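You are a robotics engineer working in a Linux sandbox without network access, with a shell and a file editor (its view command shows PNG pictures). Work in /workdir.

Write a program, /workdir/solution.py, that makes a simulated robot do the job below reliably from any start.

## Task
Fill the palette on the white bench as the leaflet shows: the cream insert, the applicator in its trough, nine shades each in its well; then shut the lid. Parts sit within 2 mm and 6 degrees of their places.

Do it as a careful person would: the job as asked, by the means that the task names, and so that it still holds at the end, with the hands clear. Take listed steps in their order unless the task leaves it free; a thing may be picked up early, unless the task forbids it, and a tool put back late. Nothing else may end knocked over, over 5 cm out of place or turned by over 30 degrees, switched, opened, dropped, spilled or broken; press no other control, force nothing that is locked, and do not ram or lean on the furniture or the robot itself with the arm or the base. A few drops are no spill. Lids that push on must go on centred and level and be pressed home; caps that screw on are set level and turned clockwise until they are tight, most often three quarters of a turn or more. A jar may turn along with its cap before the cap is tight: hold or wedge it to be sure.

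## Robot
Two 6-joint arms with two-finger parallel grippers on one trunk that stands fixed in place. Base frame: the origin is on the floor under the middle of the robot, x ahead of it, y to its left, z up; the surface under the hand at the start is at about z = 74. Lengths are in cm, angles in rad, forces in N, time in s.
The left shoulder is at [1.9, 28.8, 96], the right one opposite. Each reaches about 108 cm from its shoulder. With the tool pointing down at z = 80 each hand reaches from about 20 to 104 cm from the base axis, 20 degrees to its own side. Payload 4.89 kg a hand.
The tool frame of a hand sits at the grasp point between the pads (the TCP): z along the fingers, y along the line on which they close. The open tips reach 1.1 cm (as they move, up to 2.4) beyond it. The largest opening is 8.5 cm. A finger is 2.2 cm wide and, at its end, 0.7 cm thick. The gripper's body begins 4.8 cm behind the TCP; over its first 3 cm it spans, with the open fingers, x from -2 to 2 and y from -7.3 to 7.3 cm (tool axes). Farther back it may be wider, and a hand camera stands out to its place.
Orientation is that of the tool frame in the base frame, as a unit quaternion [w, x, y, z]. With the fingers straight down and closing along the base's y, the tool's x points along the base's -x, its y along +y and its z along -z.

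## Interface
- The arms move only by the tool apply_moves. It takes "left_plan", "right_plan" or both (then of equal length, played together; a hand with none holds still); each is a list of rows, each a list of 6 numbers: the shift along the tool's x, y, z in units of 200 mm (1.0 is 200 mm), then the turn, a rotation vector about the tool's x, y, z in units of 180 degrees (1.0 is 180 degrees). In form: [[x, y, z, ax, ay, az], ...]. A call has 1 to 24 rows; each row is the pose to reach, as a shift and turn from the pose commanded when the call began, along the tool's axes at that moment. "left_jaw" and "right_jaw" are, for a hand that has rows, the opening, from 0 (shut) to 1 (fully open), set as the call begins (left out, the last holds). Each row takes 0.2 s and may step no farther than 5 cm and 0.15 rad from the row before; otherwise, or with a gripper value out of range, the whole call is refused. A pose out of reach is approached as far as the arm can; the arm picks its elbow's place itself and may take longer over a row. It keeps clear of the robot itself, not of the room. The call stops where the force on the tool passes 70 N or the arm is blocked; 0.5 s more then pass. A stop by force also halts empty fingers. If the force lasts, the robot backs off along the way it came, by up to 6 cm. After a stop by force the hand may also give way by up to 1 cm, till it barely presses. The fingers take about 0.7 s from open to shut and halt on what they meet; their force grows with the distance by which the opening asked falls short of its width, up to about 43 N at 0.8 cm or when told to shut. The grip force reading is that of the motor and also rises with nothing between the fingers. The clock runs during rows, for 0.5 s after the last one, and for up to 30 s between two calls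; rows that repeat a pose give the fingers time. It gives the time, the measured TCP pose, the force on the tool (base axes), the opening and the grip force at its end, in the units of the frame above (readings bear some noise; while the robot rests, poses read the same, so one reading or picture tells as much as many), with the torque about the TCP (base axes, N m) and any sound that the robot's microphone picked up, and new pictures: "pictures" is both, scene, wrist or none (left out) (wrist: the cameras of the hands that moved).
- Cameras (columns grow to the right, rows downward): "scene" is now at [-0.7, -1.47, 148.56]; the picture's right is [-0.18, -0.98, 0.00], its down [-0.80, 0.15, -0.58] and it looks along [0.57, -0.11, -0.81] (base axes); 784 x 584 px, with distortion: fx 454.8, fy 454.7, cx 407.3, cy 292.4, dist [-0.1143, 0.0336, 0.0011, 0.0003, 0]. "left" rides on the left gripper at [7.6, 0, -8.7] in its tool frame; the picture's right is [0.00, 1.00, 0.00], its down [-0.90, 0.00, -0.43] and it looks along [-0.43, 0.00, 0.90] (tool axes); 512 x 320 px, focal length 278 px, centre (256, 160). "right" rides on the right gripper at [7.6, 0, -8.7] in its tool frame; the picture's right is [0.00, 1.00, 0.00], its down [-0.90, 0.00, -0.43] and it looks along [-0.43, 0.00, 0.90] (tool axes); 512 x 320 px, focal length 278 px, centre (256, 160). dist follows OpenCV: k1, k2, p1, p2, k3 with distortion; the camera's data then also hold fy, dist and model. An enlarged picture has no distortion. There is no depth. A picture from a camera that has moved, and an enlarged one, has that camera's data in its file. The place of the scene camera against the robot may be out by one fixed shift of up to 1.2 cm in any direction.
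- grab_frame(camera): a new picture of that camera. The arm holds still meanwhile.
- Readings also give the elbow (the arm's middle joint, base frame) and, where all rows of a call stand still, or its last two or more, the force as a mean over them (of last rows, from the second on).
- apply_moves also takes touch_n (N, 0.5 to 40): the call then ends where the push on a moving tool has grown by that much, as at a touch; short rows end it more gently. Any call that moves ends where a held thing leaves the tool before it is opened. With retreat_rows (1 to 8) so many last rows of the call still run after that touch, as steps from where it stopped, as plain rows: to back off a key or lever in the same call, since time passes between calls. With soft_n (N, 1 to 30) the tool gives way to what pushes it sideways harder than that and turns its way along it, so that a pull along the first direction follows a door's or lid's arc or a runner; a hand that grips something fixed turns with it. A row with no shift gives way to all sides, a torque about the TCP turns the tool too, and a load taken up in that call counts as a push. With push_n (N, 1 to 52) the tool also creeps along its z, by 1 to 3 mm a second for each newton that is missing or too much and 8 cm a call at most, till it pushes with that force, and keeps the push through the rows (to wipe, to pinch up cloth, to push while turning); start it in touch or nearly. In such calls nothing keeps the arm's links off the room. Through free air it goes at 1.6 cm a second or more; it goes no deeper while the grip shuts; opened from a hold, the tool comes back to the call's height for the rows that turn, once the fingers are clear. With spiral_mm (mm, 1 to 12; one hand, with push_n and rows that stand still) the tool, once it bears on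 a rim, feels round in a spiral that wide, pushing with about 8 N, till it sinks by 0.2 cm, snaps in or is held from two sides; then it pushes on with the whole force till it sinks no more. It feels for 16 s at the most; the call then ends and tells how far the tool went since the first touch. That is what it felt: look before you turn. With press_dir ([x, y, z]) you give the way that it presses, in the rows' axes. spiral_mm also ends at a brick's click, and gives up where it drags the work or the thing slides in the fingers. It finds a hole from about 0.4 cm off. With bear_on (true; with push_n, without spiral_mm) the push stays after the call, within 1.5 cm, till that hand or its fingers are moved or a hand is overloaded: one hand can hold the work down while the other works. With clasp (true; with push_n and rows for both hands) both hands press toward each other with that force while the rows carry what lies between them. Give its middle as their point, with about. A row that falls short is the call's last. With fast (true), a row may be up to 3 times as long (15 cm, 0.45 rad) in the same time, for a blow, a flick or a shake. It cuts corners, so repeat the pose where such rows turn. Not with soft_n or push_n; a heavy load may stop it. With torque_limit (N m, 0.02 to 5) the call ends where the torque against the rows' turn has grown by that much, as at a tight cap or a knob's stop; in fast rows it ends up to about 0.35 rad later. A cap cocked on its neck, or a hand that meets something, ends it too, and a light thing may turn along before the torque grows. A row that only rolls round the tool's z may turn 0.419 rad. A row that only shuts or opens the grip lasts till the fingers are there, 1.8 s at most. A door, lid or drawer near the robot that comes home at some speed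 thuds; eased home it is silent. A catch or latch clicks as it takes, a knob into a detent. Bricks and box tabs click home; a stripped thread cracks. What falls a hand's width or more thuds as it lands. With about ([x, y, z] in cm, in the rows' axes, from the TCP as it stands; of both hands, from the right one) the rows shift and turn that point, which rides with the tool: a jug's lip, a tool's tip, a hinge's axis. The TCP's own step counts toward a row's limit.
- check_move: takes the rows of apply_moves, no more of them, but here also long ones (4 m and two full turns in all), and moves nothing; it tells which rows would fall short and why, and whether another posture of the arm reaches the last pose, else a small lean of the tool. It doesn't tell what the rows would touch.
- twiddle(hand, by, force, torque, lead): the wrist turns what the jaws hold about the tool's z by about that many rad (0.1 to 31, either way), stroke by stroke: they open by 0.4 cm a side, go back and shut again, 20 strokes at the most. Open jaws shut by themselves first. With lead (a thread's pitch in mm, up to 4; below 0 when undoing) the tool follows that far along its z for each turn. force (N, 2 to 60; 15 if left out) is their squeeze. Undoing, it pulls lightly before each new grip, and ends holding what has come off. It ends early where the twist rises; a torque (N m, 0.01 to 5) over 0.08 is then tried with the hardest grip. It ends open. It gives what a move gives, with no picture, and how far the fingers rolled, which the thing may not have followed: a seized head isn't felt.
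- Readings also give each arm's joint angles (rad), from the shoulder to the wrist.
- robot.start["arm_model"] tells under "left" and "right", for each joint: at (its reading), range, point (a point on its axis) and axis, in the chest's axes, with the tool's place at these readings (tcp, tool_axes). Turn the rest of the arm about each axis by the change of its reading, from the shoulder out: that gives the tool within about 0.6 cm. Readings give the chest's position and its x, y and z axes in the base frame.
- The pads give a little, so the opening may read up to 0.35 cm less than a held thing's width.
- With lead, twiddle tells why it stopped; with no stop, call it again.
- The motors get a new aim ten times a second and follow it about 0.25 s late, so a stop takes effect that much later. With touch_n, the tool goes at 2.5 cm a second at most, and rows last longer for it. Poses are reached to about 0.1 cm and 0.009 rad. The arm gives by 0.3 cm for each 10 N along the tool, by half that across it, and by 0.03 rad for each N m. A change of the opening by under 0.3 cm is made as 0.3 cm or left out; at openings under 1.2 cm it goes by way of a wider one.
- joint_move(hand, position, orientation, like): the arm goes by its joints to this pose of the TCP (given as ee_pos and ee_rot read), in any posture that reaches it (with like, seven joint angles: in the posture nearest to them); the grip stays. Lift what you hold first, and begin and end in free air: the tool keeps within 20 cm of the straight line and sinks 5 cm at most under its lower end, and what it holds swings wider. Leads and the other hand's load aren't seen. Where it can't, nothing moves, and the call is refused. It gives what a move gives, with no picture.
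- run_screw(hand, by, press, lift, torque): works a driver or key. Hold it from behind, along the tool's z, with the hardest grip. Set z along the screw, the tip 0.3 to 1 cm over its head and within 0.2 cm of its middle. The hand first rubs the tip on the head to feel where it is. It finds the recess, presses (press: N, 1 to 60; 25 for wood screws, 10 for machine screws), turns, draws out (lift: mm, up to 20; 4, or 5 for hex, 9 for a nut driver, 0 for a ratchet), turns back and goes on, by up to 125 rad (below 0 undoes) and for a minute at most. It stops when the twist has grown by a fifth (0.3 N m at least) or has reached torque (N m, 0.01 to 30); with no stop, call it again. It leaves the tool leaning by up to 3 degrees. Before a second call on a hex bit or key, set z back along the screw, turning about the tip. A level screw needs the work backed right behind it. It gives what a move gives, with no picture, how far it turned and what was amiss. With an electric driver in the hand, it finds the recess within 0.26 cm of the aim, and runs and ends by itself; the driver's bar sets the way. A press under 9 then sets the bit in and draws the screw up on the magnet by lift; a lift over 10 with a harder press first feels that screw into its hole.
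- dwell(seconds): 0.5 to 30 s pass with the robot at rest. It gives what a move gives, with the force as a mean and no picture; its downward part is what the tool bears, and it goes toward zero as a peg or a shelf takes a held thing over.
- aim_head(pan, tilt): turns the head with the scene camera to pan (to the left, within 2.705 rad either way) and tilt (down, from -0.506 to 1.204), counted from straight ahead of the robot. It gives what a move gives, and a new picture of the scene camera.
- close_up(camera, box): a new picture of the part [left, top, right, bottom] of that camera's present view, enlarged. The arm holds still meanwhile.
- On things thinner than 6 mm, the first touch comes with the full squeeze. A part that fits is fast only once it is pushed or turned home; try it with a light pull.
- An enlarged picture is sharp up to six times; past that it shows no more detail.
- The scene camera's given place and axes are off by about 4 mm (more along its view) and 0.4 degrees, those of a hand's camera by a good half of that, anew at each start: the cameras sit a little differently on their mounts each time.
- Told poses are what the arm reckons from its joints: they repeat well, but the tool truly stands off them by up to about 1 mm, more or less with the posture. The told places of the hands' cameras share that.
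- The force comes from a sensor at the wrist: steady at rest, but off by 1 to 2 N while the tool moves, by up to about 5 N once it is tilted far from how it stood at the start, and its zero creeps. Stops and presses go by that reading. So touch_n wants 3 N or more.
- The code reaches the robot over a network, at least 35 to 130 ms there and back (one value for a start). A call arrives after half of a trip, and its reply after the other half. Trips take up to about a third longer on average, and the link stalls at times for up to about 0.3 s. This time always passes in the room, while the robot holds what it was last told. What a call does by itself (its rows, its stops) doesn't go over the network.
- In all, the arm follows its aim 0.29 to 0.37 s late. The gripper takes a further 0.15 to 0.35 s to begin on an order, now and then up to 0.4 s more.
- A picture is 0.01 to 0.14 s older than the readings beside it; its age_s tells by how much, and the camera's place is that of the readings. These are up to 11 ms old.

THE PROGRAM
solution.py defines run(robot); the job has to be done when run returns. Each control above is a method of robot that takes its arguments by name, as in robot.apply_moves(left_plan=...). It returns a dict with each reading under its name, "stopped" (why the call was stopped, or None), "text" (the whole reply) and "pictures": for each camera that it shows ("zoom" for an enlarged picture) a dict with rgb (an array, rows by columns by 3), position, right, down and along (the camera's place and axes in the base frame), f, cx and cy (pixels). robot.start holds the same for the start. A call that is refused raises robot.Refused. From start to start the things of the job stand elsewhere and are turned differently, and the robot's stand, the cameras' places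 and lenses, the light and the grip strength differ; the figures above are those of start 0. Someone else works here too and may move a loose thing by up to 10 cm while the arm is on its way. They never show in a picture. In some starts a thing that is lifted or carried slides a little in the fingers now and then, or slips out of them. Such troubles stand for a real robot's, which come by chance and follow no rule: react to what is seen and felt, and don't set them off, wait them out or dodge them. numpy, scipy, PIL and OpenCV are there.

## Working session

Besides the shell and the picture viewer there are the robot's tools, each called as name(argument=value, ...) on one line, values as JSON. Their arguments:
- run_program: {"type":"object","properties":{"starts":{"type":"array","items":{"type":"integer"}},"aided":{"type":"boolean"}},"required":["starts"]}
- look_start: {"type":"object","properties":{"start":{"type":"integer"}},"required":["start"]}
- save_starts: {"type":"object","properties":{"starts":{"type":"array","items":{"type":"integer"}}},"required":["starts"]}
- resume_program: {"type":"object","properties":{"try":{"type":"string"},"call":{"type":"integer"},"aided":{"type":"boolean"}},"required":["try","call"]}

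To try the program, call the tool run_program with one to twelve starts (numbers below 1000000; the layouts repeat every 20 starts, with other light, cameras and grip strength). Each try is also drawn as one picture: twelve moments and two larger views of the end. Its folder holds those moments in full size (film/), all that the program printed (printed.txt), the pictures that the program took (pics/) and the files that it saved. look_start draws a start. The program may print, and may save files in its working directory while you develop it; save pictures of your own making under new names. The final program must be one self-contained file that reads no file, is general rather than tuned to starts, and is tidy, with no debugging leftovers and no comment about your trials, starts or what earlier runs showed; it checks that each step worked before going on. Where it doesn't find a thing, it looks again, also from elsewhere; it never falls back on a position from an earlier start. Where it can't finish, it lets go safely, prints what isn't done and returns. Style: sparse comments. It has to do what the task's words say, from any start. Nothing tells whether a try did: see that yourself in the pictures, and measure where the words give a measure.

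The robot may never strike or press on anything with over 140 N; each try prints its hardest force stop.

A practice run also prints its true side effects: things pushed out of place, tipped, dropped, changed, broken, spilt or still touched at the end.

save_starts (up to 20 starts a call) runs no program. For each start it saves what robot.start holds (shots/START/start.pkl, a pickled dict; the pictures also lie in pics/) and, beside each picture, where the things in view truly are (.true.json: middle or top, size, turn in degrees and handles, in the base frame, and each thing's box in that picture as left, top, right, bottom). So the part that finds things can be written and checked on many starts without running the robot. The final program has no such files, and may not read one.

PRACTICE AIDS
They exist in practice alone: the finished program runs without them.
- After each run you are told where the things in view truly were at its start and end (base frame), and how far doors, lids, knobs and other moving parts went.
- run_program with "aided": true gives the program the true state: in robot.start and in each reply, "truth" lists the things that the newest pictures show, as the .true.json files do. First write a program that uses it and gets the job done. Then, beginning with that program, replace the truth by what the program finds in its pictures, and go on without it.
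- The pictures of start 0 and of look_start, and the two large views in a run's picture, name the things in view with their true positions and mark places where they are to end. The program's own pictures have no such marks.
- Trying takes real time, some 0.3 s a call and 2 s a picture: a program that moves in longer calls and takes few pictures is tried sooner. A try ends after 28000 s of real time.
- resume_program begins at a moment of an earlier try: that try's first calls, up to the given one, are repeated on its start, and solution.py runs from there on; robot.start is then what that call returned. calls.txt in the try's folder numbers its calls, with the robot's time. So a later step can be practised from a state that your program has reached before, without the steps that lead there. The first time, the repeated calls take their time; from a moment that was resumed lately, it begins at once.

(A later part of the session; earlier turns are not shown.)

```bash
cd /workdir && cat src/a_vision.py
```

```text
"""Fills the eyeshadow palette as its leaflet shows and shuts the lid. Lengths in cm, angles in rad."""
import copy
import itertools

import cv2
import numpy as np
from scipy import fft, ndimage
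from scipy.optimize import least_squares
from scipy.spatial.transform import Rotation

UP = np.array([0.0, 0.0, 1.0])
QUARTER = np.pi / 2
BENCH = 74.0
NO_BOXES = np.empty((0, 2, 3))

# The leaflet's rows, from the hinge toward the trough.
LEAFLET = [["ivory", "peach", "lemon"], ["pink", "coral", "marigold"], ["lilac", "berry", "cocoa"]]

# Each shade's shape, hue with its leeway (degrees), saturation, and brightness over that of the tray.
SHADES = {
    "ivory": ("square", 40, 25, (0.0, 0.4), (1.6, 99)),
    "peach": ("round", 26, 9, (0.45, 0.88), (1.45, 99)),
    "lemon": ("square", 52, 10, (0.55, 1.01), (1.2, 99)),
    "pink": ("square", -8, 14, (0.3, 0.7), (1.2, 99)),
    "coral": ("round", 3, 7, (0.55, 1.01), (1.45, 99)),
    "marigold": ("square", 33, 8, (0.8, 1.01), (1.2, 99)),
    "lilac": ("square", -92, 25, (0.2, 0.65), (1.2, 99)),
    "berry": ("round", -34, 20, (0.6, 1.01), (0.7, 99)),
    "cocoa": ("round", 19, 9, (0.45, 1.01), (0.4, 1.45)),
}

# The palette's frame lies in the middle of its rim's plane, with y toward the hinge.
PALETTE_HALF = (6.2, 7.25)
PALETTE_HEIGHT = 1.2
POCKET_Y, POCKET_HALF, POCKET_DEPTH = 1.05, 5.5, 0.48
TROUGH_Y, TROUGH_HALF = -5.75, 0.8
HINGE_Y, LID_LENGTH, LID_OPEN, LID_SHUT_HEIGHT = 7.2, 14.5, np.radians(140), 0.4
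INSERT_HALF, INSERT_THICK, WELL_HALF, PITCH = 5.45, 0.3, 1.36, 3.4
PAN_HALF, POWDER_HALF, PAN_THICK = 1.3, 1.245, 0.35
STICK_RADIUS, HANDLE_HALF, FERRULE_END, STICK_HALF = 0.35, 2.62, 3.63, 5.05
WELLS = {shade: np.array([(column - 1) * PITCH, (1 - row) * PITCH, 0.0])
         for row, shades in enumerate(LEAFLET) for column, shade in enumerate(shades)}


# ---------------------------------------------------------------- geometry

def wrap(angle, period=2 * np.pi):
    return (angle + period / 2) % period - period / 2


def spin(vector):
    return Rotation.from_rotvec(vector).as_matrix()


def apart(a, b):
    return float(np.hypot(*(a - b)[:2]))


def grid(xs, ys):
    return np.array([[x, y, 0.0] for x in xs for y in ys])


class Pose:
    def __init__(self, place, axes):
        self.p, self.R = np.array(place, float), np.array(axes, float)

    @classmethod
    def level(cls, place, yaw):
        return cls(place, spin(UP * yaw))

    @classmethod
    def leaning(cls, place, yaw, swing):
        return cls(place, spin(swing) @ spin(UP * yaw))

    def __call__(self, points):
        return self.p + np.asarray(points, float) @ self.R.T

    def __matmul__(self, other):
        return Pose(self(other.p), self.R @ other.R)

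    def local(self, points):
        return (points - self.p) @ self.R

    def inverse(self):
        return Pose(-self.p @ self.R, self.R.T)

    def nudged(self, change):
        """Shifted and turned along its own axes."""
        return Pose(self(change[:3]), self.R @ spin(change[3:]))

    def advanced(self, shift):
        """Shifted along its own axes."""
        return Pose(self(shift), self.R)

    def moved(self, shift):
        return Pose(self.p + shift, self.R)

    def at_height(self, z):
        return Pose([*self.p[:2], z], self.R)

    def change_to(self, other):
        return np.r_[self.local(other.p), Rotation.from_matrix(self.R.T @ other.R).as_rotvec()]

    @property
    def yaw(self):
        return float(np.arctan2(self.R[1, 0] - self.R[0, 1], self.R[0, 0] + self.R[1, 1]))

    @property
    def swing(self):
        """The turn about a level axis that is left when the yaw is taken out."""
        return Rotation.from_matrix(self.R @ spin(-UP * self.yaw)).as_rotvec()

    @property
    def tilt(self):
        return float(np.arccos(np.clip(self.R[2, 2], -1, 1)))


def mean_pose(poses):
    yaw = np.angle(sum(np.exp(1j * pose.yaw) for pose in poses))
    return Pose.level(np.mean([pose.p for pose in poses], 0), yaw)


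def inside_boxes(points, boxes):
    """How far points lie outside the nearest box; boxes are pairs of low and high corners."""
    points = points[..., None, :]
    return np.maximum(boxes[:, 0] - points, points - boxes[:, 1]).max(-1).min(-1)


def behind_boxes(eye, points, boxes):
    ray = points[..., None, :] - eye
    ray = np.where(np.abs(ray) < 1e-9, 1e-9, ray)
    a, b = (boxes[:, 0] - eye) / ray, (boxes[:, 1] - eye) / ray
    enter, leave = np.minimum(a, b).max(-1), np.maximum(a, b).min(-1)
    return ((enter < leave) & (enter < 1) & (leave > 0)).any(-1)


# ---------------------------------------------------------------- pictures

def white_of(rgb):
    """The colour cast: the commonest tint among the bright pixels."""
    pixels = rgb[::3, ::3].reshape(-1, 3).astype(float)
    pixels = pixels[(pixels.max(1) < 250) & (pixels.min(1) > 30)]
    if len(pixels) < 50:
        return np.ones(3)
    tint = np.log(pixels) - np.log(pixels).mean(1, keepdims=True)
    weight = pixels.min(1) ** 2
    mode = np.average(tint, 0, weight)
    for spread in (0.2, 0.1, 0.05, 0.05):
        mode = np.average(tint, 0, weight * np.exp(-((tint - mode) ** 2).sum(1) / (2 * spread ** 2)) + 1e-9)
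    return np.exp(mode)


def hue_saturation(rgb):
    hsv = cv2.cvtColor(np.asarray(rgb, np.float32).reshape(1, -1, 3), cv2.COLOR_RGB2HSV)[0]
    return wrap(hsv[:, 0], 360), hsv[:, 1]


class View:
    """A picture with its camera; `boxes`, in the frame `tool`, hide what lies behind them."""

    def __init__(self, picture, white=None, mount=np.zeros(6), tool=None, boxes=None):
        self.white = white_of(picture["rgb"]) if white is None else white
        self.image = (picture["rgb"] / self.white).astype(np.float32)
        self.told = Pose(picture["position"], np.array([picture[k] for k in ("right", "down", "along")]).T)
        self.camera = self.told.nudged(mount)
        self.focal, self.centre = picture["f"], np.array([picture["cx"], picture["cy"]]) - 0.5
        self.tool, self.boxes = tool, boxes
        self.brightest = np.percentile(self.image[::4, ::4].min(-1), 90)
        self.searches = {}

    def pixels(self, points):
        q = self.camera.local(points)
        return self.focal * q[..., :2] / np.maximum(q[..., 2:], 1e-3) + self.centre

    def density(self, point):
        return self.focal / np.linalg.norm(point - self.camera.p)

    def shows(self, points):
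        pixels = self.pixels(points)
        seen = ((pixels > 1) & (pixels < np.array(self.image.shape[1::-1]) - 2)).all(-1)
        if self.boxes is not None:
            seen &= ~behind_boxes(self.tool.local(self.camera.p), self.tool.local(points), self.boxes)
        return seen

    def colours(self, points, blur=0.0):
        image = cv2.GaussianBlur(self.image, (0, 0), blur) if blur > 0.4 else self.image
        pixels = self.pixels(points).astype(np.float32)
        rows = pixels.reshape(-1, pixels.shape[-2], 2)
        found = cv2.remap(image, rows[..., 0], rows[..., 1], cv2.INTER_LINEAR, borderMode=cv2.BORDER_REPLICATE)
        return found.reshape(*pixels.shape[:-1], 3)

    def hidden_by(self, boxes):
        view = copy.copy(self)
        view.boxes, view.searches = np.r_[self.boxes, boxes], {}
        return view

    def faces(self, pose):
        sight = pose.local(self.camera.p)
        return sight[2] > 0.4 * np.linalg.norm(sight)

    def visible_colours(self, points):
        return self.colours(points)[self.shows(points)]

    def roughness(self, points):
        """For those of the points that show: 0 on bare ground, up to 1 at the edge of anything."""
        around = points[:, None] + grid(*[(-0.05, 0.05)] * 2)
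        logs = np.log(self.colours(around, 0.07 * self.density(points[0])) + 12)
        return np.minimum(np.linalg.norm(np.ptp(logs, axis=1), axis=-1) / 0.15, 1)[self.shows(points)]

    def at_height(self, point, z):
        """Where the ray through a point comes to that height."""
        ray = point - self.camera.p
        return self.camera.p + ray * (z - self.camera.p[2]) / ray[2]

    def on_plane(self, pixels, pose, camera=None, height=0.0):
        """Where the pixels' rays come to that height in a pose's frame."""
        camera = camera or self.camera
        rays = np.c_[(pixels - self.centre) / self.focal, np.ones(len(pixels))] @ camera.R.T @ pose.R
        eye = pose.local(camera.p)
        return eye + rays * ((height - eye[2]) / rays[:, 2])[:, None]


# ---------------------------------------------------------------- outlines

SAMPLES = 9
EDGE_SWELL = 0.015


def edge(start, end, normal, wall, piece, height=0.0):
    """A straight top edge in pieces; its normal points off the face, over a wall that deep."""
    start, end = np.array([*start, height]), np.array([*end, height])
    count = max(1, round(np.linalg.norm(end - start) / piece))
    points = np.linspace(start, end, count * SAMPLES).reshape(count, SAMPLES, 3)
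    return [(row, np.tile([*normal, 0.0], (SAMPLES, 1)), wall) for row in points]


def rectangle(middle, half, outward, wall, piece, corner=0.2):
    pieces = []
    for axis, sign in itertools.product((0, 1), (-1, 1)):
        normal = np.eye(2)[axis] * sign
        along = np.eye(2)[1 - axis] * (half[1 - axis] - corner)
        foot = np.array(middle[:2]) + normal * half[axis]
        pieces += edge(foot - along, foot + along, normal * outward, wall, piece)
    return pieces


def circle(radius, wall, count):
    angles = np.linspace(0, 2 * np.pi, count * SAMPLES, endpoint=False).reshape(count, SAMPLES)
    normals = np.stack([np.cos(angles), np.sin(angles), 0 * angles], -1)
    return [(row * radius, row, wall) for row in normals]


class Outline:
    """Edge pieces, with `contrast`, which rates the colour profiles taken across them."""

    def __init__(self, pieces, contrast):
        self.points, self.normals, self.walls = (np.array(column) for column in zip(*pieces))
        self.contrast = contrast


def orange_ends(profiles):
    return -np.gradient(profiles[..., 0] - profiles[..., 2], axis=-1)


def cream_ends(profiles):
    return -np.gradient(profiles.mean(-1), axis=-1) / 5


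def colour_changes(profiles):
    slope = np.gradient(profiles, axis=-2)
    grey = slope.mean(-1, keepdims=True)
    return np.sqrt(((slope - grey) ** 2).sum(-1) + 0.4 * grey[..., 0] ** 2)


def tint_changes(profiles):
    """Rises where the colour departs from that of the face, whatever the shading."""
    tint = profiles[:, :4].mean(1, keepdims=True) + 1e-3
    tint /= np.linalg.norm(tint, axis=-1, keepdims=True)
    foreign = np.linalg.norm(profiles - (profiles * tint).sum(-1, keepdims=True) * tint, axis=-1)
    ceiling = np.linalg.norm(profiles[:, :4].mean(1), axis=-1, keepdims=True) + 40
    return np.gradient(np.minimum(foreign, ceiling), axis=-1)


def trace(view, pose, outline, reach):
    """Finds, within reach of each piece, the first clear edge met on the way off the face."""
    density = view.density(pose.p)
    step = max(0.5 / density, reach / 40)
    offsets = np.arange(-reach - 2 * step, reach + 2.5 * step, step)
    middle, normal = outline.points[:, SAMPLES // 2], outline.normals[:, SAMPLES // 2]
    eye = pose.local(view.camera.p)
    wall_shown = np.maximum(((eye - middle) * normal).sum(1) * outline.walls / eye[2], 0)
    points = pose(outline.points[:, :, None] + outline.normals[:, :, None] * offsets[:, None])
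    usable = view.shows(pose(outline.points[:, ::SAMPLES // 2])).all(1)
    ranked = np.sort(view.colours(points), axis=1)
    profiles = ndimage.gaussian_filter1d(ranked[:, 2:-2].mean(1), max(0.7, 0.012 / step), axis=1)
    strength = outline.contrast(profiles) / (step * density) * view.shows(points[:, SAMPLES // 2])
    inner = strength[:, 1:-1]
    peaks = (inner >= strength[:, :-2]) & (inner > strength[:, 2:]) & (strength[:, 2:] != 0)
    peaks &= inner > np.maximum(0.4 * inner.max(1, keepdims=True), 0.5)
    found = np.flatnonzero(usable & peaks.any(1))
    at = peaks[found].argmax(1) + 1
    before, top, after = (strength[found, at + k] for k in (-1, 0, 1))
    shift = offsets[at] + step * 0.5 * (before - after) / (before - 2 * top + after)
    pixels = view.pixels(pose(middle[found] + normal[found] * shift[:, None]))
    scale = np.sqrt(0.012 ** 2 + (0.4 / density) ** 2 + wall_shown[found] ** 2)
    return Trace(view, pixels, middle[found], normal[found], scale, int(usable.sum()))


class Trace:
    def __init__(self, view, pixels, points, normals, scale, sought):
        self.view, self.pixels, self.points, self.normals = view, pixels, points, normals
        self.scale, self.sought = scale, sought

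    def misfit(self, pose, camera=None, swell=0.0):
        seen = self.view.on_plane(self.pixels, pose, camera, self.points[:, 2])
        return (((seen - self.points) * self.normals).sum(1) - swell) / self.scale


def solve(misfit, spread, start, leeway):
    """Robust least squares over parameters that are zero but for `spread`."""
    spread = np.asarray(spread, float)

    def residuals(scaled):
        errors = misfit(scaled * spread)
        return np.r_[np.sign(errors) * leeway * np.sqrt(np.log1p((errors / leeway) ** 2)), scaled]

    return least_squares(residuals, start / spread, method="lm", xtol=1e-4, ftol=1e-4).x * spread


def fit(views, outline, guess, spread, reach=0.3, slack=0.03):
    """Refines a pose on the edges in the views, whose cameras may stand off by `slack`.

    Gives the pose with the share of edges that agree.
    """
    slacks = [slack] * (2 * len(views)) if len(views) > 1 else []

    def poses(values):
        pose = guess.nudged(values[:6])
        return [pose.moved([x, y, 0]) for x, y in values[7:].reshape(-1, 2)] or [pose]

    def misfits(values):
        return [t.misfit(pose, swell=values[6]) for t, pose in zip(traces, poses(values))]

    change = np.zeros(7 + len(slacks))
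    for distance, leeway in ((reach, 8), (reach * 0.7, 4), (0.12, 2), (0.1, 1.5)):
        traces = [trace(view, pose, outline, max(distance, 3 / view.density(pose.p)))
                  for view, pose in zip(views, poses(change))]
        change = solve(lambda values: np.concatenate(misfits(values)), (*spread, EDGE_SWELL, *slacks), change, leeway)
    agreeing = [t.normals[np.abs(misfit) < 2.5] for t, misfit in zip(traces, misfits(change))]
    normals = np.concatenate(agreeing)[:, :2]
    pinned = np.linalg.eigvalsh(normals.T @ normals)[0] > 1.5
    return guess.nudged(change[:6]), len(normals) / sum(t.sought for t in traces) if pinned else 0.0


def calibrate(views, outline, guess):
    """Finds the camera's true seat on the hand from views of one level outline at a known height."""
    traces = []
    for view, start in views:
        pose, _ = fit([view], outline, start, (0.3, 0.3, 0.4, 0.01, 0.01, 0.03), 0.4)
        traces.append(trace(view, pose, outline, max(0.1, 3 / view.density(pose.p))))

    def misfit(values):
        pose = guess.nudged(np.r_[values[6:8], 0, 0, 0, values[8]])
        return np.concatenate([t.misfit(pose, t.view.told.nudged(values[:6])) for t in traces])

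    values = np.zeros(9)
    for leeway in (20, 4, 1.5):
        values = solve(misfit, (0.3, 0.3, 0.3, 0.006, 0.006, 0.006, 1, 1, 0.1), values, leeway)
    share = np.sum(np.abs(misfit(values)) < 2.5) / max(1, sum(t.sought for t in traces))
    return values[:6], guess.nudged(np.r_[values[6:8], 0, 0, 0, values[8]]), share


# ---------------------------------------------------------------- searching a picture

def candidates(view, outline, centre, radius, turns, density, count):
    """Poses near `centre` at which the picture's edges run along the outline, best first."""
    size = np.abs(outline.points).max() * np.sqrt(2)
    cells = fft.next_fast_len(int(2 * (radius + size) * density) + 2)
    axis = (np.arange(cells) - cells // 2) / density
    points = centre + np.stack([*np.meshgrid(axis, axis, indexing="ij"), np.zeros((cells, cells))], -1)
    plan = np.log(view.colours(points, 0.5 * view.density(centre) / density) + 12)
    plan = cv2.GaussianBlur(plan, (0, 0), 0.8)
    slope = np.gradient(plan, axis=0) + 1j * np.gradient(plan, axis=1)
    grey = slope.mean(-1, keepdims=True)
    slope = np.concatenate([2 * (slope - grey), grey], -1)
    seen = cv2.resize(view.shows(points[::2, ::2]).astype(np.float32), (cells, cells))
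    field = (slope ** 2).sum(-1) / ((np.abs(slope) ** 2).sum(-1) + 0.03 ** 2)
    spectrum = fft.fft2((field * seen).astype(np.complex64))
    edges = outline.points.reshape(-1, 3)
    ahead = edges + 0.01 * np.cross(UP, outline.normals.reshape(-1, 3))
    plane, scores = Pose.level(centre, 0), []
    for turn in turns:
        places, next_places = (view.on_plane(view.pixels(centre + a @ turn.T), plane) @ [density, density * 1j, 0]
                               for a in (edges, ahead))
        template = np.zeros((cells, cells), np.complex64)
        at = np.round(places.real).astype(int) % cells, np.round(places.imag).astype(int) % cells
        np.add.at(template, at, -np.exp(2j * np.angle(next_places - places)) / len(places))
        scores.append(fft.ifft2(spectrum * fft.fft2(template).conj()).real)
    scores = np.array(scores) * (np.abs(points - centre).max(-1) <= radius)
    peaks = np.argwhere((scores > 0.2) & (scores == ndimage.maximum_filter(scores, (3, 5, 5), mode="wrap")))
    peaks = sorted(map(tuple, peaks), key=lambda peak: -scores[peak])[:count]
    return [(float(scores[peak]), Pose(points[peak[1:]], turns[peak[0]])) for peak in peaks]


def share_of(colours, hue, hue_range, low, high=1.01):
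    if len(colours) == 0:
        return 0.0
    hues, saturations = hue_saturation(colours)
    hue_fits = (np.abs(wrap(hues - hue, 360)) < hue_range) | (saturations < 0.16)
    return float(np.mean(hue_fits & (saturations >= low) & (saturations < high)))


def tray_around(view, points):
    """The brightness at the points if they lie on a dark tray, else None."""
    colours = view.visible_colours(points)
    if len(colours) < len(points) / 3:
        return None
    colour = np.median(colours, 0)
    return colour.mean() if colour.mean() < 0.65 * view.brightest and np.ptp(colour) < 0.25 * colour.max() else None


class Part:
    """What can be searched for: an outline, the turns at which it repeats and a test of its colours.

    A part's frame lies on its top (the applicator's on its axis). `perch` is that frame's height over the
    palette's rim while the part rests in its tray, `depth` how far below the frame the fingertips take it,
    `shifts` how far off its middle they may, and `agreement` the share of its edges that a true find shows.
    """

    leans = (0.15, 0.3)

    def spot(self, view, centre, radius, avoid=(), leaning=False):
        """The best match in the picture as (score, pose), or None."""
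        key = (id(self.outline), *centre, radius, leaning)
        if key not in view.searches:
            swings = [lean * np.array([np.cos(a), np.sin(a), 0]) for lean in self.leans
                      for a in np.linspace(0, 2 * np.pi, int(4 + 10 * lean), endpoint=False)] if leaning else [0 * UP]
            turns = [spin(swing) @ spin(UP * k * self.period / self.turns)
                     for swing in swings if not leaning or view.faces(Pose(centre, spin(swing)))
                     for k in range(self.turns)]
            view.searches[key] = candidates(view, self.outline, centre, radius, turns, self.density, 150)
        rated = [(score * self.likeness(view, pose), pose) for score, pose in view.searches[key]
                 if all(apart(pose.p, place) > 1.5 for place in avoid)]
        best = max(rated, key=lambda match: match[0], default=(0, None))
        return best if best[0] > self.least else None

    @property
    def held_outline(self):
        return self.outline

    def upright(self, pose):
        """The pose without any turn that the part's shape doesn't show."""
        return pose

    def leans_much(self, pose):
        return pose.tilt * self.half[0] > 0.2

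    @property
    def blocks(self):
        """The middle and half size of each solid piece."""
        return [((0, 0), self.half)]

    def corners(self, pose):
        return np.array([pose(list(itertools.product((x - a, x + a), (y - b, y + b), self.heights)))
                         for (x, y), (a, b) in self.blocks]).reshape(-1, 3)

    def boxes(self, pose):
        corners = self.corners(pose).reshape(-1, 8, 3)
        return np.stack([corners.min(1) - 0.1, corners.max(1) + 0.1], 1)


class Palette(Part):
    name, period, turns, density, least = "palette", 2 * np.pi, 90, 3.5, 0.35
    half = PALETTE_HALF
    outline = Outline(edge((-5.9, -7.25), (5.9, -7.25), (0, -1), PALETTE_HEIGHT, 1.3)
                      + edge((-6.2, -6.9), (-6.2, 6.5), (-1, 0), PALETTE_HEIGHT, 1.3)
                      + edge((6.2, -6.9), (6.2, 6.5), (1, 0), PALETTE_HEIGHT, 1.3)
                      + rectangle((0, POCKET_Y), (POCKET_HALF, POCKET_HALF), -1, POCKET_DEPTH, 1.3, 0.4)
                      + rectangle((0, TROUGH_Y), (POCKET_HALF, TROUGH_HALF), -1, 0.8, 1.3, 0.4),
                      orange_ends)

    def rim_share(self, view, pose):
        rim = np.r_[grid((-5.85, 5.85), np.linspace(-6.5, 6.5, 14)), grid(np.linspace(-5, 5, 11), (-6.9, -4.7, 6.9))]
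        return share_of(view.visible_colours(pose(rim)), 24, 13, 0.5)

    def likeness(self, view, pose):
        trough = grid(np.linspace(-5, 5, 11), TROUGH_Y + np.linspace(-0.6, 0.6, 7))
        green = share_of(view.visible_colours(pose(trough)), 110, 50, 0.25)
        shown = view.shows(pose(self.outline.points[:, 0])).mean()
        return self.rim_share(view, pose) * min(1.0, 0.58 + green / 0.25) / max(0.6, shown)


def well_edges(middles, piece):
    return [part for middle in middles
            for part in rectangle(middle, (WELL_HALF, WELL_HALF), -1, INSERT_THICK, piece)]


class Insert(Part):
    name, period, turns, density, least = "insert", QUARTER, 30, 6, 0.3
    half, heights = (INSERT_HALF, INSERT_HALF), (-INSERT_THICK, 0.0)
    width, opening, squeeze, loose, depth, perch = 2 * (PITCH - WELL_HALF), 4.8, 3.65, 4.5, 0.65, 0.4
    shifts, agreement = (0.0, -PITCH, PITCH), 0.65
    outline = Outline(well_edges(WELLS.values(), 0.8) + rectangle((0, 0), (INSERT_HALF,) * 2, 1, INSERT_THICK, 1.3),
                      cream_ends)
    ribs = PITCH * np.array([-1.5, -0.5, 0.5, 1.5])
    blocks = [(np.roll([rib, 0], k), np.roll([PITCH / 2 - WELL_HALF, INSERT_HALF], k)) for rib in ribs for k in (0, 1)]

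    def likeness(self, view, pose):
        along = np.linspace(-5, 5, 9)
        colours = view.visible_colours(pose(np.r_[grid(self.ribs, along), grid(along, self.ribs)]))
        return share_of(colours, 40, 25, 0.0, 0.5)


class Applicator(Part):
    name, period, turns, density, least = "applicator", np.pi, 45, 8, 0.3
    half, heights = (STICK_HALF, STICK_RADIUS), (-STICK_RADIUS, STICK_RADIUS)
    width, opening, squeeze, loose, depth, perch = 2 * STICK_RADIUS, 2.0, 0.3, 1.3, 0.55, 0.42
    shifts, agreement = (0.0, -1.3, 1.3), 0.55
    pieces = [piece for side in (-1, 1) for piece in
              edge((-2.4, side * STICK_RADIUS), (2.4, side * STICK_RADIUS), (0, side), 0, 0.6)
              + edge((side * HANDLE_HALF, -0.12), (side * HANDLE_HALF, 0.12), (side, 0), 0, 0.12, 0.34)
              + edge((side * FERRULE_END, -0.12), (side * FERRULE_END, 0.12), (side, 0), 0, 0.12, 0.28)]
    outline, on_dark = Outline(pieces, colour_changes), Outline(pieces, cream_ends)

    def upright(self, pose):
        x, y, z = pose.R[:, 0]
        return Pose(pose.p, spin(UP * np.arctan2(y, x)) @ spin([0, -np.arcsin(z), 0]))

    def likeness(self, view, pose):
        handle, *ends = (view.visible_colours(pose(grid(xs, (-0.1, 0, 0.1)) + 0.2 * UP)) for xs in (
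            np.linspace(-2.2, 2.2, 9), (-3.3, -3.1, -2.9), (2.9, 3.1, 3.3), (-4.6, -4.3, -4.0), (4.0, 4.3, 4.6)))
        if min(len(colours) for colours in (handle, *ends)) == 0:
            return 0.0
        copper = min(share_of(ferrule, 28, 16, 0.25) for ferrule in ends[:2])
        dark = max(np.median(tip) for tip in ends[2:]) < 0.45 * np.median(handle)
        on_tray = tray_around(view, pose(grid(np.linspace(-2, 2, 5), (-1.6, 1.6)))) is not None
        return dark * share_of(handle, 40, 25, 0.0, 0.45) * min(1.0, 3 * copper) * (1.0 if on_tray else 0.7)


class Pan(Part):
    density, least, leans, agreement = 10, 0.4, (0.3, 0.55, 0.8, 1.05), 0.8
    half, heights = (PAN_HALF, PAN_HALF), (-PAN_THICK, 0.0)
    width, opening, squeeze, loose, depth, perch = 2 * PAN_HALF, 3.4, 2.2, 2.68, 0.7, 0.45
    outlines = {"square": Outline(rectangle((0, 0), (POWDER_HALF,) * 2, 1, 0, 0.5), tint_changes),
                "round": Outline(circle(POWDER_HALF, 0, 16), tint_changes)}
    pale = Outline(rectangle((0, 0), ((POWDER_HALF + PAN_HALF) / 2,) * 2, 1, 0, 0.5), colour_changes)

    def __init__(self, name):
        self.name = name
        self.shape, self.hue, self.hue_range, self.saturation, self.over_tray = SHADES[name]
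        self.outline = self.pale if name == "ivory" else self.outlines[self.shape]
        self.period, self.turns = (QUARTER, 12) if self.shape == "square" else (0.0, 1)
        self.shifts = (0.0, -0.6, 0.6, -1.1, 1.1) if self.shape == "square" else (0.0, -0.5, 0.5)

    @property
    def held_outline(self):
        return self.outlines[self.shape]

    def likeness(self, view, pose):
        colours = view.visible_colours(pose(grid(*[np.linspace(-0.65, 0.65, 5)] * 2)))
        if len(colours) < 10:
            return 0.0
        colour = np.median(colours, 0)
        if not share_of(colour[None], self.hue, self.hue_range, *self.saturation):
            return 0.0
        around = pose(self.outline.points[:, 0] + self.outline.normals[:, 0] * 0.45)
        if self.name == "ivory" and colour.max() < 0.8 * np.median(view.colours(around).max(-1)):
            return 0.0
        tray = tray_around(view, pose(self.outline.points[:, 0] * 1.9))
        if tray is None:
            return 0.7
        return float(self.over_tray[0] < colour.max() / tray < self.over_tray[1])
```

```bash
cd /workdir && cat src/b_hand.py
```

```text
PALETTE, INSERT, APPLICATOR = Palette(), Insert(), Applicator()
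PANS = [Pan(shade) for shade in WELLS]


# ---------------------------------------------------------------- hands

# A hand's pose is that of its grasp point with z up, y along the closing line and the camera toward -x.
FLIP = np.diag([-1.0, 1.0, -1.0])
FULL_OPENING, FINGER = 8.5, 0.72


def tip_reach(width):
    return float(np.interp(width, (0, 1.7, 2.6, 3.4, 4.3, 5.1, 6.8, 8.5),
                           (2.39, 2.43, 2.39, 2.31, 2.19, 2.07, 1.66, 1.08)))


def tips_at(point, yaw, width):
    return Pose.level(point + UP * tip_reach(width), yaw)


def tip_corners(width):
    return grid((-1.1, 1.1), np.array([-1, 1]) * (width / 2 + FINGER))


def footprints(width):
    """The ground that the fingertips need."""
    across = width / 2 + np.linspace(0, FINGER + 0.2, 6)
    return grid(np.linspace(-1.25, 1.25, 13), np.r_[-across, across])


def finger_boxes(width):
    half, tip = width / 2, -tip_reach(width)
    slices = ((1.1, 0.8, 0.0, 1.6), (1.2, 1.3, 1.6, 3.2), (1.4, 2.4, 3.2, 4.4), (2.0, 3.4, 4.4, 6.5))
    return np.array([np.sort([[-x, side * (half + 0.12), tip + low], [x, side * (half + y), tip + high]], 0)
                     for side in (-1, 1) for x, y, low, high in slices])


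def hand_boxes(width):
    links = min(7.3, width / 2 + 5)
    body = [[[-2, -links, 4.1], [2, links, 7.8]], [[-4, -5, 7.8], [4, 5, 40]], [[-9.5, -4.5, 6.9], [0, 4.5, 12]]]
    return np.r_[finger_boxes(width), body]


def between(start, goal, step):
    a, b = (np.r_[pose.p, pose.yaw, pose.swing] for pose in (start, goal))
    count = int(np.ceil(max(np.linalg.norm((b - a)[:3]) / step, np.linalg.norm((b - a)[3:]) / 0.12, 1e-3)))
    return [Pose.leaning(row[:3], row[3], row[4:]) for row in np.linspace(a, b, count + 1)[1:]]


def picture_of(reply):
    return next(iter(reply["pictures"].values()))


def zoom_box(frame, camera, point, half):
    """The part of a camera's frame that shows `half` cm to all sides of the point."""
    size = np.array(frame.image.shape[1::-1], float)
    q = camera.local(point)
    extent = size / 2 * np.clip(half * frame.focal / q[2] / (size[1] / 2), 1 / 6, 1)
    middle = np.clip(frame.focal * q[:2] / q[2] + frame.centre, extent, size - extent)
    return [int(round(value)) for value in (*(middle - extent), *(middle + extent))]


class Hand:
    def __init__(self, robot, name, reply):
        self.robot, self.name, self.side = robot, name, 1 if name == "left" else -1
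        self.clicked = False
        self.read(reply)
        self.aim = self.pose
        self.frame = View(picture_of(robot.grab_frame(camera=name)))
        self.camera_seat = self.pose.inverse() @ self.frame.told
        self.white, self.mount, self.rim = None, np.zeros(6), None
        self.middles = []
        self.parked, self.travel = False, np.zeros(3)

    def read(self, reply):
        w, x, y, z = reply[self.name + "_ee_rot"]
        self.pose = Pose(reply[self.name + "_ee_pos"], Rotation.from_quat([x, y, z, w]).as_matrix() @ FLIP)
        self.width = reply[self.name + "_gripper_width"]
        self.grip = reply[self.name + "_grip_force"]
        self.lift = reply[self.name + "_contact_force"][2]
        self.stopped = reply.get("stopped")
        self.clicked |= any("heard" in line and "click" in line for line in reply.get("text", "").splitlines())

    @property
    def tips(self):
        return self.pose.p[2] - tip_reach(self.width)

    @property
    def middle(self):
        """Where along the closing line the camera has seen held things."""
        return float(np.median(self.middles)) if self.middles else 0.0

    @property
    def sides(self):
        """Three turns of the wrist that show a thing from different sides, the nearest first."""
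        return np.array([1.5, 0, -1.5]) * (1 if self.aim.yaw > 0 else -1)

    def holds(self, part):
        return abs(self.width - part.width) < 0.2 and self.grip > 5

    def play(self, poses, width=None, **options):
        """One call through these poses. Tells whether it ran to its end."""
        changes = np.array([self.aim.change_to(pose) for pose in poses])
        options[self.name + "_plan"] = np.c_[changes[:, :3] @ FLIP / 20, changes[:, 3:] @ FLIP / np.pi].tolist()
        if width is not None:
            options[self.name + "_jaw"] = float(np.clip(width / FULL_OPENING, 0, 1))
        self.read(self.robot.apply_moves(**options))
        self.parked, self.travel = False, self.pose.p - self.aim.p
        lag = poses[-1].change_to(self.pose)
        arrived = not self.stopped and np.linalg.norm(lag[:3]) < 0.6 and np.linalg.norm(lag[3:]) < 0.04
        self.aim = poses[-1].nudged(lag / 2) if arrived else self.pose
        return arrived

    def go(self, *goals, width=None, step=4.5, rest=0, **options):
        """Straight lines through the goals. Tells whether the hand got to the last."""
        poses = [pose for start, goal in zip((self.aim, *goals), goals) for pose in between(start, goal, step)]
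        poses += poses[-1:] * rest
        return all(self.play(poses[k:k + 24], width, **options) for k in range(0, len(poses), 24))

    def go_to_height(self, z, **options):
        return self.go(self.aim.at_height(z), **options)

    def lowest(self, axes, part, held):
        """How high over the grasp point the lowest corner of the fingers or a held part lies."""
        tips = tip_corners(self.width) - UP * tip_reach(self.width)
        return float((np.r_[tips, part.corners(held)] @ axes[2]).min())

    def set_jaw(self, width):
        self.play([self.aim] * 3, width)

    def feel_to(self, goal, step=0.1):
        """Moves the hand gently. Tells whether it met something on the way."""
        self.go(goal, step=step, touch_n=3)
        return bool(self.stopped)

    def feel_down_to(self, z, step=0.1):
        return self.feel_to(self.aim.at_height(z), step)

    def lift_off(self):
        self.go(self.aim.moved(0.6 * UP), step=0.12)

    def settle(self, goal, leeway=0.05):
        """Works the joints' friction out with small shakes until the hand stands on the goal."""
        for _ in range(7):
            error = self.pose.change_to(goal)
            if np.hypot(*error[:2]) < 0.022 and abs(error[2]) < leeway and abs(error[5]) < 0.004:
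                return
            target = self.aim.nudged(0.7 * error)
            shakes = ((-0.15, 0.15, 0.1), (0.1, -0.1, 0), (-0.05, 0.05, 0), (0, 0, 0), (0, 0, 0))
            if not self.go(*[target.advanced(shake) for shake in shakes]):
                return

    def look(self, point=None, half=None):
        if point is None:
            reply = self.robot.grab_frame(camera=self.name)
        else:
            box = zoom_box(self.frame, self.pose @ self.camera_seat, point, half)
            reply = self.robot.close_up(camera=self.name, box=box)
        return View(picture_of(reply), self.white, self.mount, self.pose, finger_boxes(self.width))
```

```bash
cd /workdir && sed -n 1,400p src/c_job.py
```

```text
# ---------------------------------------------------------------- the job

TOLERANCE = 0.2
CARRY_HEIGHT, DROP_HEIGHT = 1.4, 0.1
SAFE_HEIGHT = 13.5
OVER_LEAFLET = BENCH + 33
FREE = (0.3, 0.3, 0.6, 0.2, 0.2, 0.1)
LEVEL = (0.15, 0.15, 0.01, 0.001, 0.001, 0.01)
LYING = (0.2, 0.2, 0.01, 0.001, 0.001, 0.03)
LOOKALIKES = {"peach": "cocoa", "cocoa": "peach"}
PARTS = [INSERT, APPLICATOR, *PANS]


class Stuck(Exception):
    """The job can't go on."""


def yaws_like(yaw, period):
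    """The wrist's turns that match a yaw, those with the camera toward the robot first."""
    period = period or np.pi / 12
    return sorted((y for y in wrap(yaw, period) + period * np.arange(-12, 13) if abs(y) < 2.2), key=abs)


def lid_edge(angle, length=LID_LENGTH):
    return np.array([0.0, HINGE_Y - length * np.cos(angle), length * np.sin(angle)])


OPEN_LID = np.array([lid_edge(LID_OPEN, length) + [x, 0, 0] for length in np.linspace(0.5, LID_LENGTH, 15)
                     for x in np.linspace(-PALETTE_HALF[0], PALETTE_HALF[0], 13)])


def lid_gap(palette, poses, boxes):
    lid = palette(OPEN_LID)
    return min(inside_boxes(pose.local(lid), boxes).min() for pose in poses)


def over_rim(points):
    """Which points, in the palette's frame, lie over it but not over its pocket."""
    in_pocket = np.abs(points[:, :2] - [0, POCKET_Y]).max(1) < POCKET_HALF
    return (np.abs(points[:, :2]) < PALETTE_HALF).all(1) & ~in_pocket


def in_rim(points):
    """Which points, in the palette's frame, lie within its rim or its hinge."""
    return over_rim(points) & (points[:, 2] < np.where(points[:, 1] > HINGE_Y - 0.4, 0.3, -0.1))


def best_of(fits):
    return max(fits, key=lambda found: found[1])


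class Job:
    def __init__(self, robot):
        self.robot = robot
        self.hands = [Hand(robot, name, robot.start) for name in ("left", "right")]
        self.seen, self.false_leads = {}, []
        self.drawn = np.zeros(3)
        self.placed, self.flaws, self.shaken = set(), {}, False

    @property
    def palette(self):
        return self.seen["palette"]

    @property
    def left_to_do(self):
        return [part for part in PARTS if part not in self.placed]

    @property
    def safe(self):
        """The height of the grasp point at which the fingers pass over the open lid."""
        return BENCH + PALETTE_HEIGHT + SAFE_HEIGHT

    def place_of(self, hand, part):
        """Where a part's frame is to end."""
        if part is PALETTE:
            offset = np.zeros(3)
        elif part is APPLICATOR:
            offset = [0, TROUGH_Y, -0.5]
        else:
            offset = WELLS.get(part.name, 0) + np.array([0, POCKET_Y, -POCKET_DEPTH - part.heights[0]])
        return self.palette.at_height(hand.rim) @ Pose.level(offset, 0)

    # ------------------------------------------------------------ getting about

    def rise(self, hand):
        if hand.tips < BENCH + PALETTE_HEIGHT + 0.8:
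            hand.lift_off()
        if hand.aim.p[2] < self.safe - 0.5:
            hand.go_to_height(self.safe)

    def park(self, hand):
        for _ in range(3):
            if hand.parked:
                return
            self.rise(hand)
            drawn_back = Pose.level([min(hand.aim.p[0], 55), *hand.aim.p[1:]], hand.aim.yaw)
            hand.parked = hand.go(drawn_back, Pose.level([55, 45 * hand.side, BENCH + 40], 0))
        if not hand.parked:
            raise Stuck(f"the {hand.name} arm can't get out of the way")

    def nearer_hand(self, point):
        divide = self.palette.p[1] + 2 if "palette" in self.seen else 0.0
        hand, other = self.hands if point[1] > divide else self.hands[::-1]
        self.park(other)
        return hand

    def hand_for(self, point):
        hand = self.nearer_hand(point)
        if hand.rim is None:
            self.prepare(hand)
        return hand

    def fly(self, hand, goal, **options):
        """Over the lid to a pose, and gently down. Tells whether nothing was in the way."""
        self.rise(hand)
        level = max(self.safe, goal.p[2], hand.aim.p[2] if hand.aim.p[0] > 66 else 0)
        arrived = hand.go(hand.aim.at_height(max(level, hand.aim.p[2])), goal.at_height(level),
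                          goal.at_height(max(self.safe, goal.p[2])), rest=1, **options)
        return arrived and (goal.p[2] >= self.safe or hand.go(goal, step=1, rest=1, touch_n=5))

    def look_down(self, hand, point, yaw, half=None, height=0.0, past=3.0, aside=0.0, **options):
        self.fly(hand, Pose.level([*point[:2], self.safe + height], yaw).advanced([past, aside, 0]), **options)
        return hand.look(point, half) if half else hand.look()

    def look_from_high(self, hand, point, half, aside=0.0):
        return self.look_down(hand, point, 0.0, half, OVER_LEAFLET - self.safe, -3, aside)

    def route(self, hand, goal, boxes):
        """The shortest low way to the goal that keeps clear of the lid, else the way over it."""
        start = hand.aim
        margin = min(1.2, lid_gap(self.palette, (start, goal), boxes) - 0.15)

        def clear(a, b):
            return lid_gap(self.palette, between(a, b, 1.5), boxes) > margin

        def length(way):
            return sum(apart(a.p, b.p) + abs(a.yaw - b.yaw) for a, b in itertools.pairwise([start, *way, goal]))

        if clear(start, goal):
            return [goal]
        farthest = max(start.p[0], goal.p[0], self.palette.p[0] + 5) + 6
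        stops = [Pose.level([x, y, max(start.p[2], goal.p[2])], yaw) for yaw in (start.yaw, goal.yaw)
                 for x, y, _ in self.palette(grid((-16, -13, -10.5, 0, 10.5, 13, 16), np.arange(-2, 31, 3.5)))
                 if np.hypot(x, y) > 33 and x < farthest]
        ways = itertools.product([a for a in stops if clear(start, a)], [b for b in stops if clear(b, goal)])
        over = start.at_height(self.safe + 1), goal.at_height(self.safe + 1)
        return [*next((way for way in sorted(ways, key=length)[:400] if clear(*way)), over), goal]

    def carry(self, hand, part, held, goal):
        boxes = np.r_[hand_boxes(hand.width), part.boxes(held)]
        for stop in self.route(hand, goal, boxes):
            if not hand.go(stop, step=3, rest=1) or not hand.holds(part):
                return False
        return True

    # ------------------------------------------------------------ finding things

    def avoided(self, part):
        others = [self.seen[name].p for name in self.seen if name == LOOKALIKES.get(part.name)]
        return others + [place for name, place in self.false_leads if name == part.name]

    def lies_there(self, part, pose):
        """Whether views from several sides agree on a find, which they don't on a print on the leaflet."""
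        hand, centre = self.nearer_hand(pose.p), np.array([*pose.p[:2], BENCH + 1.0])
        places = []
        for aside in (-8, 8, 0):
            match = part.spot(self.look_from_high(hand, centre, max(part.half) + 3, aside), centre, 2.5)
            if match and any(apart(match[1].p, place) < 1.0 for place in places):
                return True
            places += [match[1].p] if match else []
        return False

    def best_match(self, part, searches):
        last = self.seen.get(part.name)
        for _ in range(3):
            matches = [match for view, centre, radius in searches
                       if (match := part.spot(view, centre, radius, self.avoided(part)))]
            if not matches:
                break
            score, pose = max(matches, key=lambda match: match[0] - (apart(match[1].p, last.p) / 150 if last else 0))
            if score > 0.8 or self.lies_there(part, pose):
                self.seen[part.name] = pose
                return True
            self.false_leads.append((part.name, pose.p))
        return False

    def survey(self, parts, pan=0.0):
        """Looks over the bench with the head camera."""
        for hand in self.hands:
            self.park(hand)
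        frame = View(picture_of(self.robot.aim_head(pan=pan, tilt=0.92)))
        searches = []
        for y in (36, 0, -36):
            centre = np.array([57, y, BENCH + 1.4])
            reply = self.robot.close_up(camera="scene", box=zoom_box(frame, frame.camera, centre, 26))
            searches.append((View(picture_of(reply), frame.white), centre, 27))
        return all([self.best_match(part, searches) for part in parts])

    def sweep(self, part):
        """Looks over the bench with the hands' cameras."""
        searches = []
        for hand, other in (self.hands, self.hands[::-1]):
            self.park(other)
            for x, y in itertools.product((40, 58, 74), (6, 34)):
                centre = np.array([x, y * hand.side, BENCH + 1.0])
                searches.append((self.look_from_high(hand, centre, 16), centre, 16))
        return self.best_match(part, searches)

    def look_around(self, hand, part, point):
        """Looks for a part from several sides of where it was."""
        centre = np.array([*point[:2], BENCH + 1.0])
        views = (self.look_down(hand, centre, yaw, 14, height=9, past=past)
                 for yaw, past in ((0, -3), (1.5, -3), (-1.5, -3), (0, -10)))
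        return any(self.best_match(part, [(view, centre, 13)]) for view in views)

    def search(self, part):
        """Looks for a part all over the bench."""
        for pan in (0.0, 0.4, -0.4):
            if self.survey([part], pan) or (pan == 0 and self.sweep(part)):
                return
            self.false_leads = []
        raise Stuck(f"the {part.name} is nowhere to be seen")

    def measure_palette(self, hand, load=NO_BOXES):
        for side, past in ((0, -2), (0, -2), (1, -2), (0, 1), (1, -5), (0, -2)):
            guess = self.palette.at_height(hand.rim or BENCH + PALETTE_HEIGHT)
            view = self.look_down(hand, guess.p, yaws_like(guess.yaw, QUARTER)[side], past=past).hidden_by(load)
            match = PALETTE.spot(view, guess.p, 12)
            if match and apart(match[1].p, guess.p) > 3:
                self.seen["palette"] = match[1]
            elif match:
                depth = 0.03 if hand.rim else 0.4
                pose, share = fit([view], PALETTE.outline, match[1], (0.3, 0.3, depth, 0.002, 0.002, 0.05), 0.5)
                if share > 0.6:
                    self.seen["palette"] = Pose.level([*pose.p[:2], guess.p[2]], pose.yaw)
                    return view
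            else:
                self.search(PALETTE)
                self.park(self.hands[hand is self.hands[0]])
        raise Stuck("the palette can't be measured")

    def touch_front(self, hand, height):
        """Sets the fingertips on the palette's front wall, or on the lid over it. Gives their height."""
        yaw = yaws_like(self.palette.yaw + QUARTER, np.pi)[0]
        above = tips_at(self.palette([0, TROUGH_Y, height + 0.9]), yaw, 2.6)
        return hand.tips if self.fly(hand, above, width=2.6) and hand.feel_down_to(above.p[2] - 1.8) else None

    def prepare(self, hand):
        """Feels the rim's height and learns, from views of the palette, how the camera sits on the hand."""
        for _ in range(3):
            hand.white = self.measure_palette(hand).white
            rim = self.touch_front(hand, 0.0)
            if rim is None:
                continue
            centre, yaw = self.palette.at_height(rim).p, yaws_like(self.palette.yaw, QUARTER)[0]
            hand.lift_off()
            hand.go(hand.aim.moved(3.5 * UP), Pose.level(centre + 7 * UP, yaw), rest=1)
            views = [hand.look()] + [self.look_down(hand, centre, turn, 10, past=-1) for turn in (1.4, 0, -1.4)]
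            matches = [PALETTE.spot(view, centre, 2) for view in views]
            if all(matches):
                mount, pose, share = calibrate([(view, match[1]) for view, match in zip(views, matches)],
                                               PALETTE.outline, self.palette.at_height(rim))
                if share > 0.75:
                    hand.mount, hand.rim, self.seen["palette"] = mount, rim, pose
                    return
        raise Stuck(f"the {hand.name} camera can't be checked against the palette")

    # ------------------------------------------------------------ picking up

    def is_perched(self, hand, part, pose):
        """Whether a part rests in its tray as it was laid out."""
        level = abs(pose.p[2] - hand.rim - part.perch) < 0.3 and not part.leans_much(pose)
        return level and apart(pose.p, self.palette.p) > 9

    def grips(self, hand, part, pose, palette, missed=(), views=()):
        """The hand's poses for taking a part that keep clear of the lid, the best first."""
        yaws, perched = yaws_like(pose.yaw, part.period), self.is_perched(hand, part, pose)
        shifts = [0.0] if perched and part is not INSERT else part.shifts
        views = () if perched or part is INSERT else views
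        # Fingers that reach under a part may catch what it lies on.
        depth = part.depth if perched or pose.p[2] < hand.rim - 0.15 else 0.05 - part.heights[0]
        if part is INSERT and perched:
            # Fingers closing on the ribs that lie on the tray's rails would take the tray along.
            yaws = [yaw for yaw in yaws if abs(wrap(yaw - self.rails_bearing(pose), np.pi)) > QUARTER / 2]
        swing = pose.swing * min(1.0, 0.6 / pose.tilt) if part.leans_much(pose) else 0 * UP
        uphill = np.cross(UP, pose.swing) / pose.tilt if part in PANS and pose.tilt > 0.09 else 0 * UP
        rated = []
        for yaw, shift in itertools.product(yaws, shifts):
            along = spin(UP * yaw)[:, 0] @ uphill
            tips = Pose.leaning(pose.p, yaw, swing).advanced([shift + 0.4 * along, -hand.middle, -depth])
            goal = tips.advanced(UP * tip_reach(part.width))
            gap = lid_gap(palette, [goal.moved(UP * rise) for rise in (0, 2.5, 5.5)], hand_boxes(part.opening))
            ground = tips(footprints(part.opening))
            clutter = np.concatenate([[0.0], *(view.roughness(ground) for view in views)]).mean()
            tried = sum(np.exp(-apart(goal.p, old.p) ** 2) for old in missed if abs(wrap(yaw - old.yaw, np.pi)) < 0.5)
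            cost = 0.3 * abs(yaw) + 0.6 * abs(shift) + 4 * (uphill @ uphill - along ** 2) + 15 * clutter + 3 * tried
            if gap > 0.4:
                rated.append((cost + (gap < 1.2) + 3 * in_rim(palette.local(ground)).any(), goal))
        return [goal for _, goal in sorted(rated, key=lambda pair: pair[0])]

    def rails_bearing(self, insert):
        """The rails under the insert point to the nearest pan."""
        ways = [self.seen[pan.name].p - insert.p for pan in PANS if pan.name in self.seen]
        x, y, _ = min(ways, key=np.linalg.norm, default=insert.R[:, 0])
        return np.arctan2(y, x)

    def slide_palette(self, hand, shift):
        """Draws the palette over the bench with the fingertips on its front wall."""
        self.measure_palette(hand)
        start, self.shaken = self.palette.p, True
        if self.touch_front(hand, 0.0) is not None:
            hand.go(hand.aim.moved(-0.2 * UP))
            hand.go(hand.aim.moved(shift), step=0.4, rest=1)
            self.seen["palette"] = self.palette.moved(shift)
        self.measure_palette(hand)
        self.drawn += (self.palette.p - start) * [1, 1, 0]

    def make_room(self, hand, part, pose, attempt):
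        away = spin(UP * (0, 0.7, -0.7)[attempt % 3]) @ -self.palette.R[:, 1]
        needed = (d for d in np.arange(0.5, 8, 0.5) if self.grips(hand, part, pose, self.palette.moved(away * d)))
        self.slide_palette(hand, away * (next(needed, 4.0) + 0.3))

    def measure(self, part, views, guesses, spread=FREE, reach=0.3, slack=0.03):
        """A loose part's pose, which may be tilted, and how well it fits."""
        fits = [fit(facing, part.outline, guess, spread, reach, slack) for guess in guesses
                if (facing := [view for view in views if view.faces(guess)])]
        fits = [(part.upright(pose), share) for pose, share in fits
                if part not in PANS or any(part.likeness(view, pose) for view in views)]
        pose, share = best_of(fits + [(None, 0.0)])
        if part is INSERT and 0.4 < share < 0.9:
            # The wells repeat, so a fit that is one well off looks nearly right.
            return best_of([fit(views, part.outline, pose.advanced(well), spread, reach, slack)
                            for well in WELLS.values()])
        return pose, share

    def locate(self, hand, part, yaw, closely):
        """Measures a part from over the lid, if need be from several sides. Gives the views that show it."""
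        centre, size = self.seen[part.name].p, max(part.half)
        if not closely:
            view = self.look_down(hand, centre, yaw, size + 2.8, past=4 - size * 0.6)
            match = part.spot(view, centre, 2.8, self.avoided(part))
            if match and match[0] > 0.6:
                pose, share = fit([view], part.outline, match[1], (0.3, 0.3, 1.0, 0.01, 0.01, 0.1))
                if share > 0.6:
                    self.seen[part.name] = part.upright(pose)
                    return [view]
        centre = np.array([*centre[:2], hand.rim])
        views = [self.look_down(hand, centre, turn, size + 4.5, past=-2) for turn in hand.sides]
        guesses = [Pose(view.at_height(match[1].p, hand.rim + height), match[1].R)
                   for view, leaning in itertools.product(views, (False, True))
                   if (match := part.spot(view, centre, 4.5, self.avoided(part), leaning))
                   for height in (-0.7, -0.1, 0.5)]
        pose, share = self.measure(part, views, guesses)
        if share < part.agreement:
            return []
        self.seen[part.name] = pose
        return views

    def on_perch(self, hand, part, view, pose):
        """The finer pose of a part that rests in its tray as it should, else the pose as it is."""
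        if not self.is_perched(hand, part, pose):
            return pose
        start = Pose.level(view.at_height(pose.p, hand.rim + part.perch), pose.yaw)
        level, share = fit([view], part.outline, start, LEVEL, 0.15)
        return level if share > 0.6 else pose

    def is_sunk(self, hand, part, pose):
        """Whether a part lies down in its place, where the fingers can't take it."""
        place = self.place_of(hand, part)
        if part is APPLICATOR:
            return apart(pose.p, place.p) < 0.6 and pose.p[2] < hand.rim and pose.tilt < 0.04
        return apart(pose.p, place.p) < 0.12 and pose.p[2] + part.half[0] * pose.tilt < place.p[2] + 0.19

    def pick(self, part, fumbled):
        """Finds a part and grips it. Gives the hand and the part's pose in it."""
        shifts, missed, self.false_leads = 0, [], []
        if part.name not in self.seen:
            self.search(part)
        last_seen, failures = self.seen[part.name].p, 0
        for attempt in range(16):
            hand = self.hand_for(self.seen[part.name].p)
            options = self.grips(hand, part, self.seen[part.name], self.palette)
            if options or fumbled:
                views = self.locate(hand, part, options[0].yaw if options else 0.0, fumbled or attempt > 2)
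                failures = 0 if views else failures + 1
                if not views:
                    self.false_leads += [(part.name, self.seen[part.name].p)] * (failures > 1)
                    if not self.look_around(hand, part, last_seen):
                        self.search(part)
                    continue
                last_seen = self.seen[part.name].p
                options = self.grips(hand, part, self.seen[part.name], self.palette, missed, views)
            pose = self.seen[part.name]
            if fumbled and self.is_sunk(hand, part, pose):
                return hand, None
            if not options:
                self.make_room(hand, part, pose, shifts)
                shifts += 1
```

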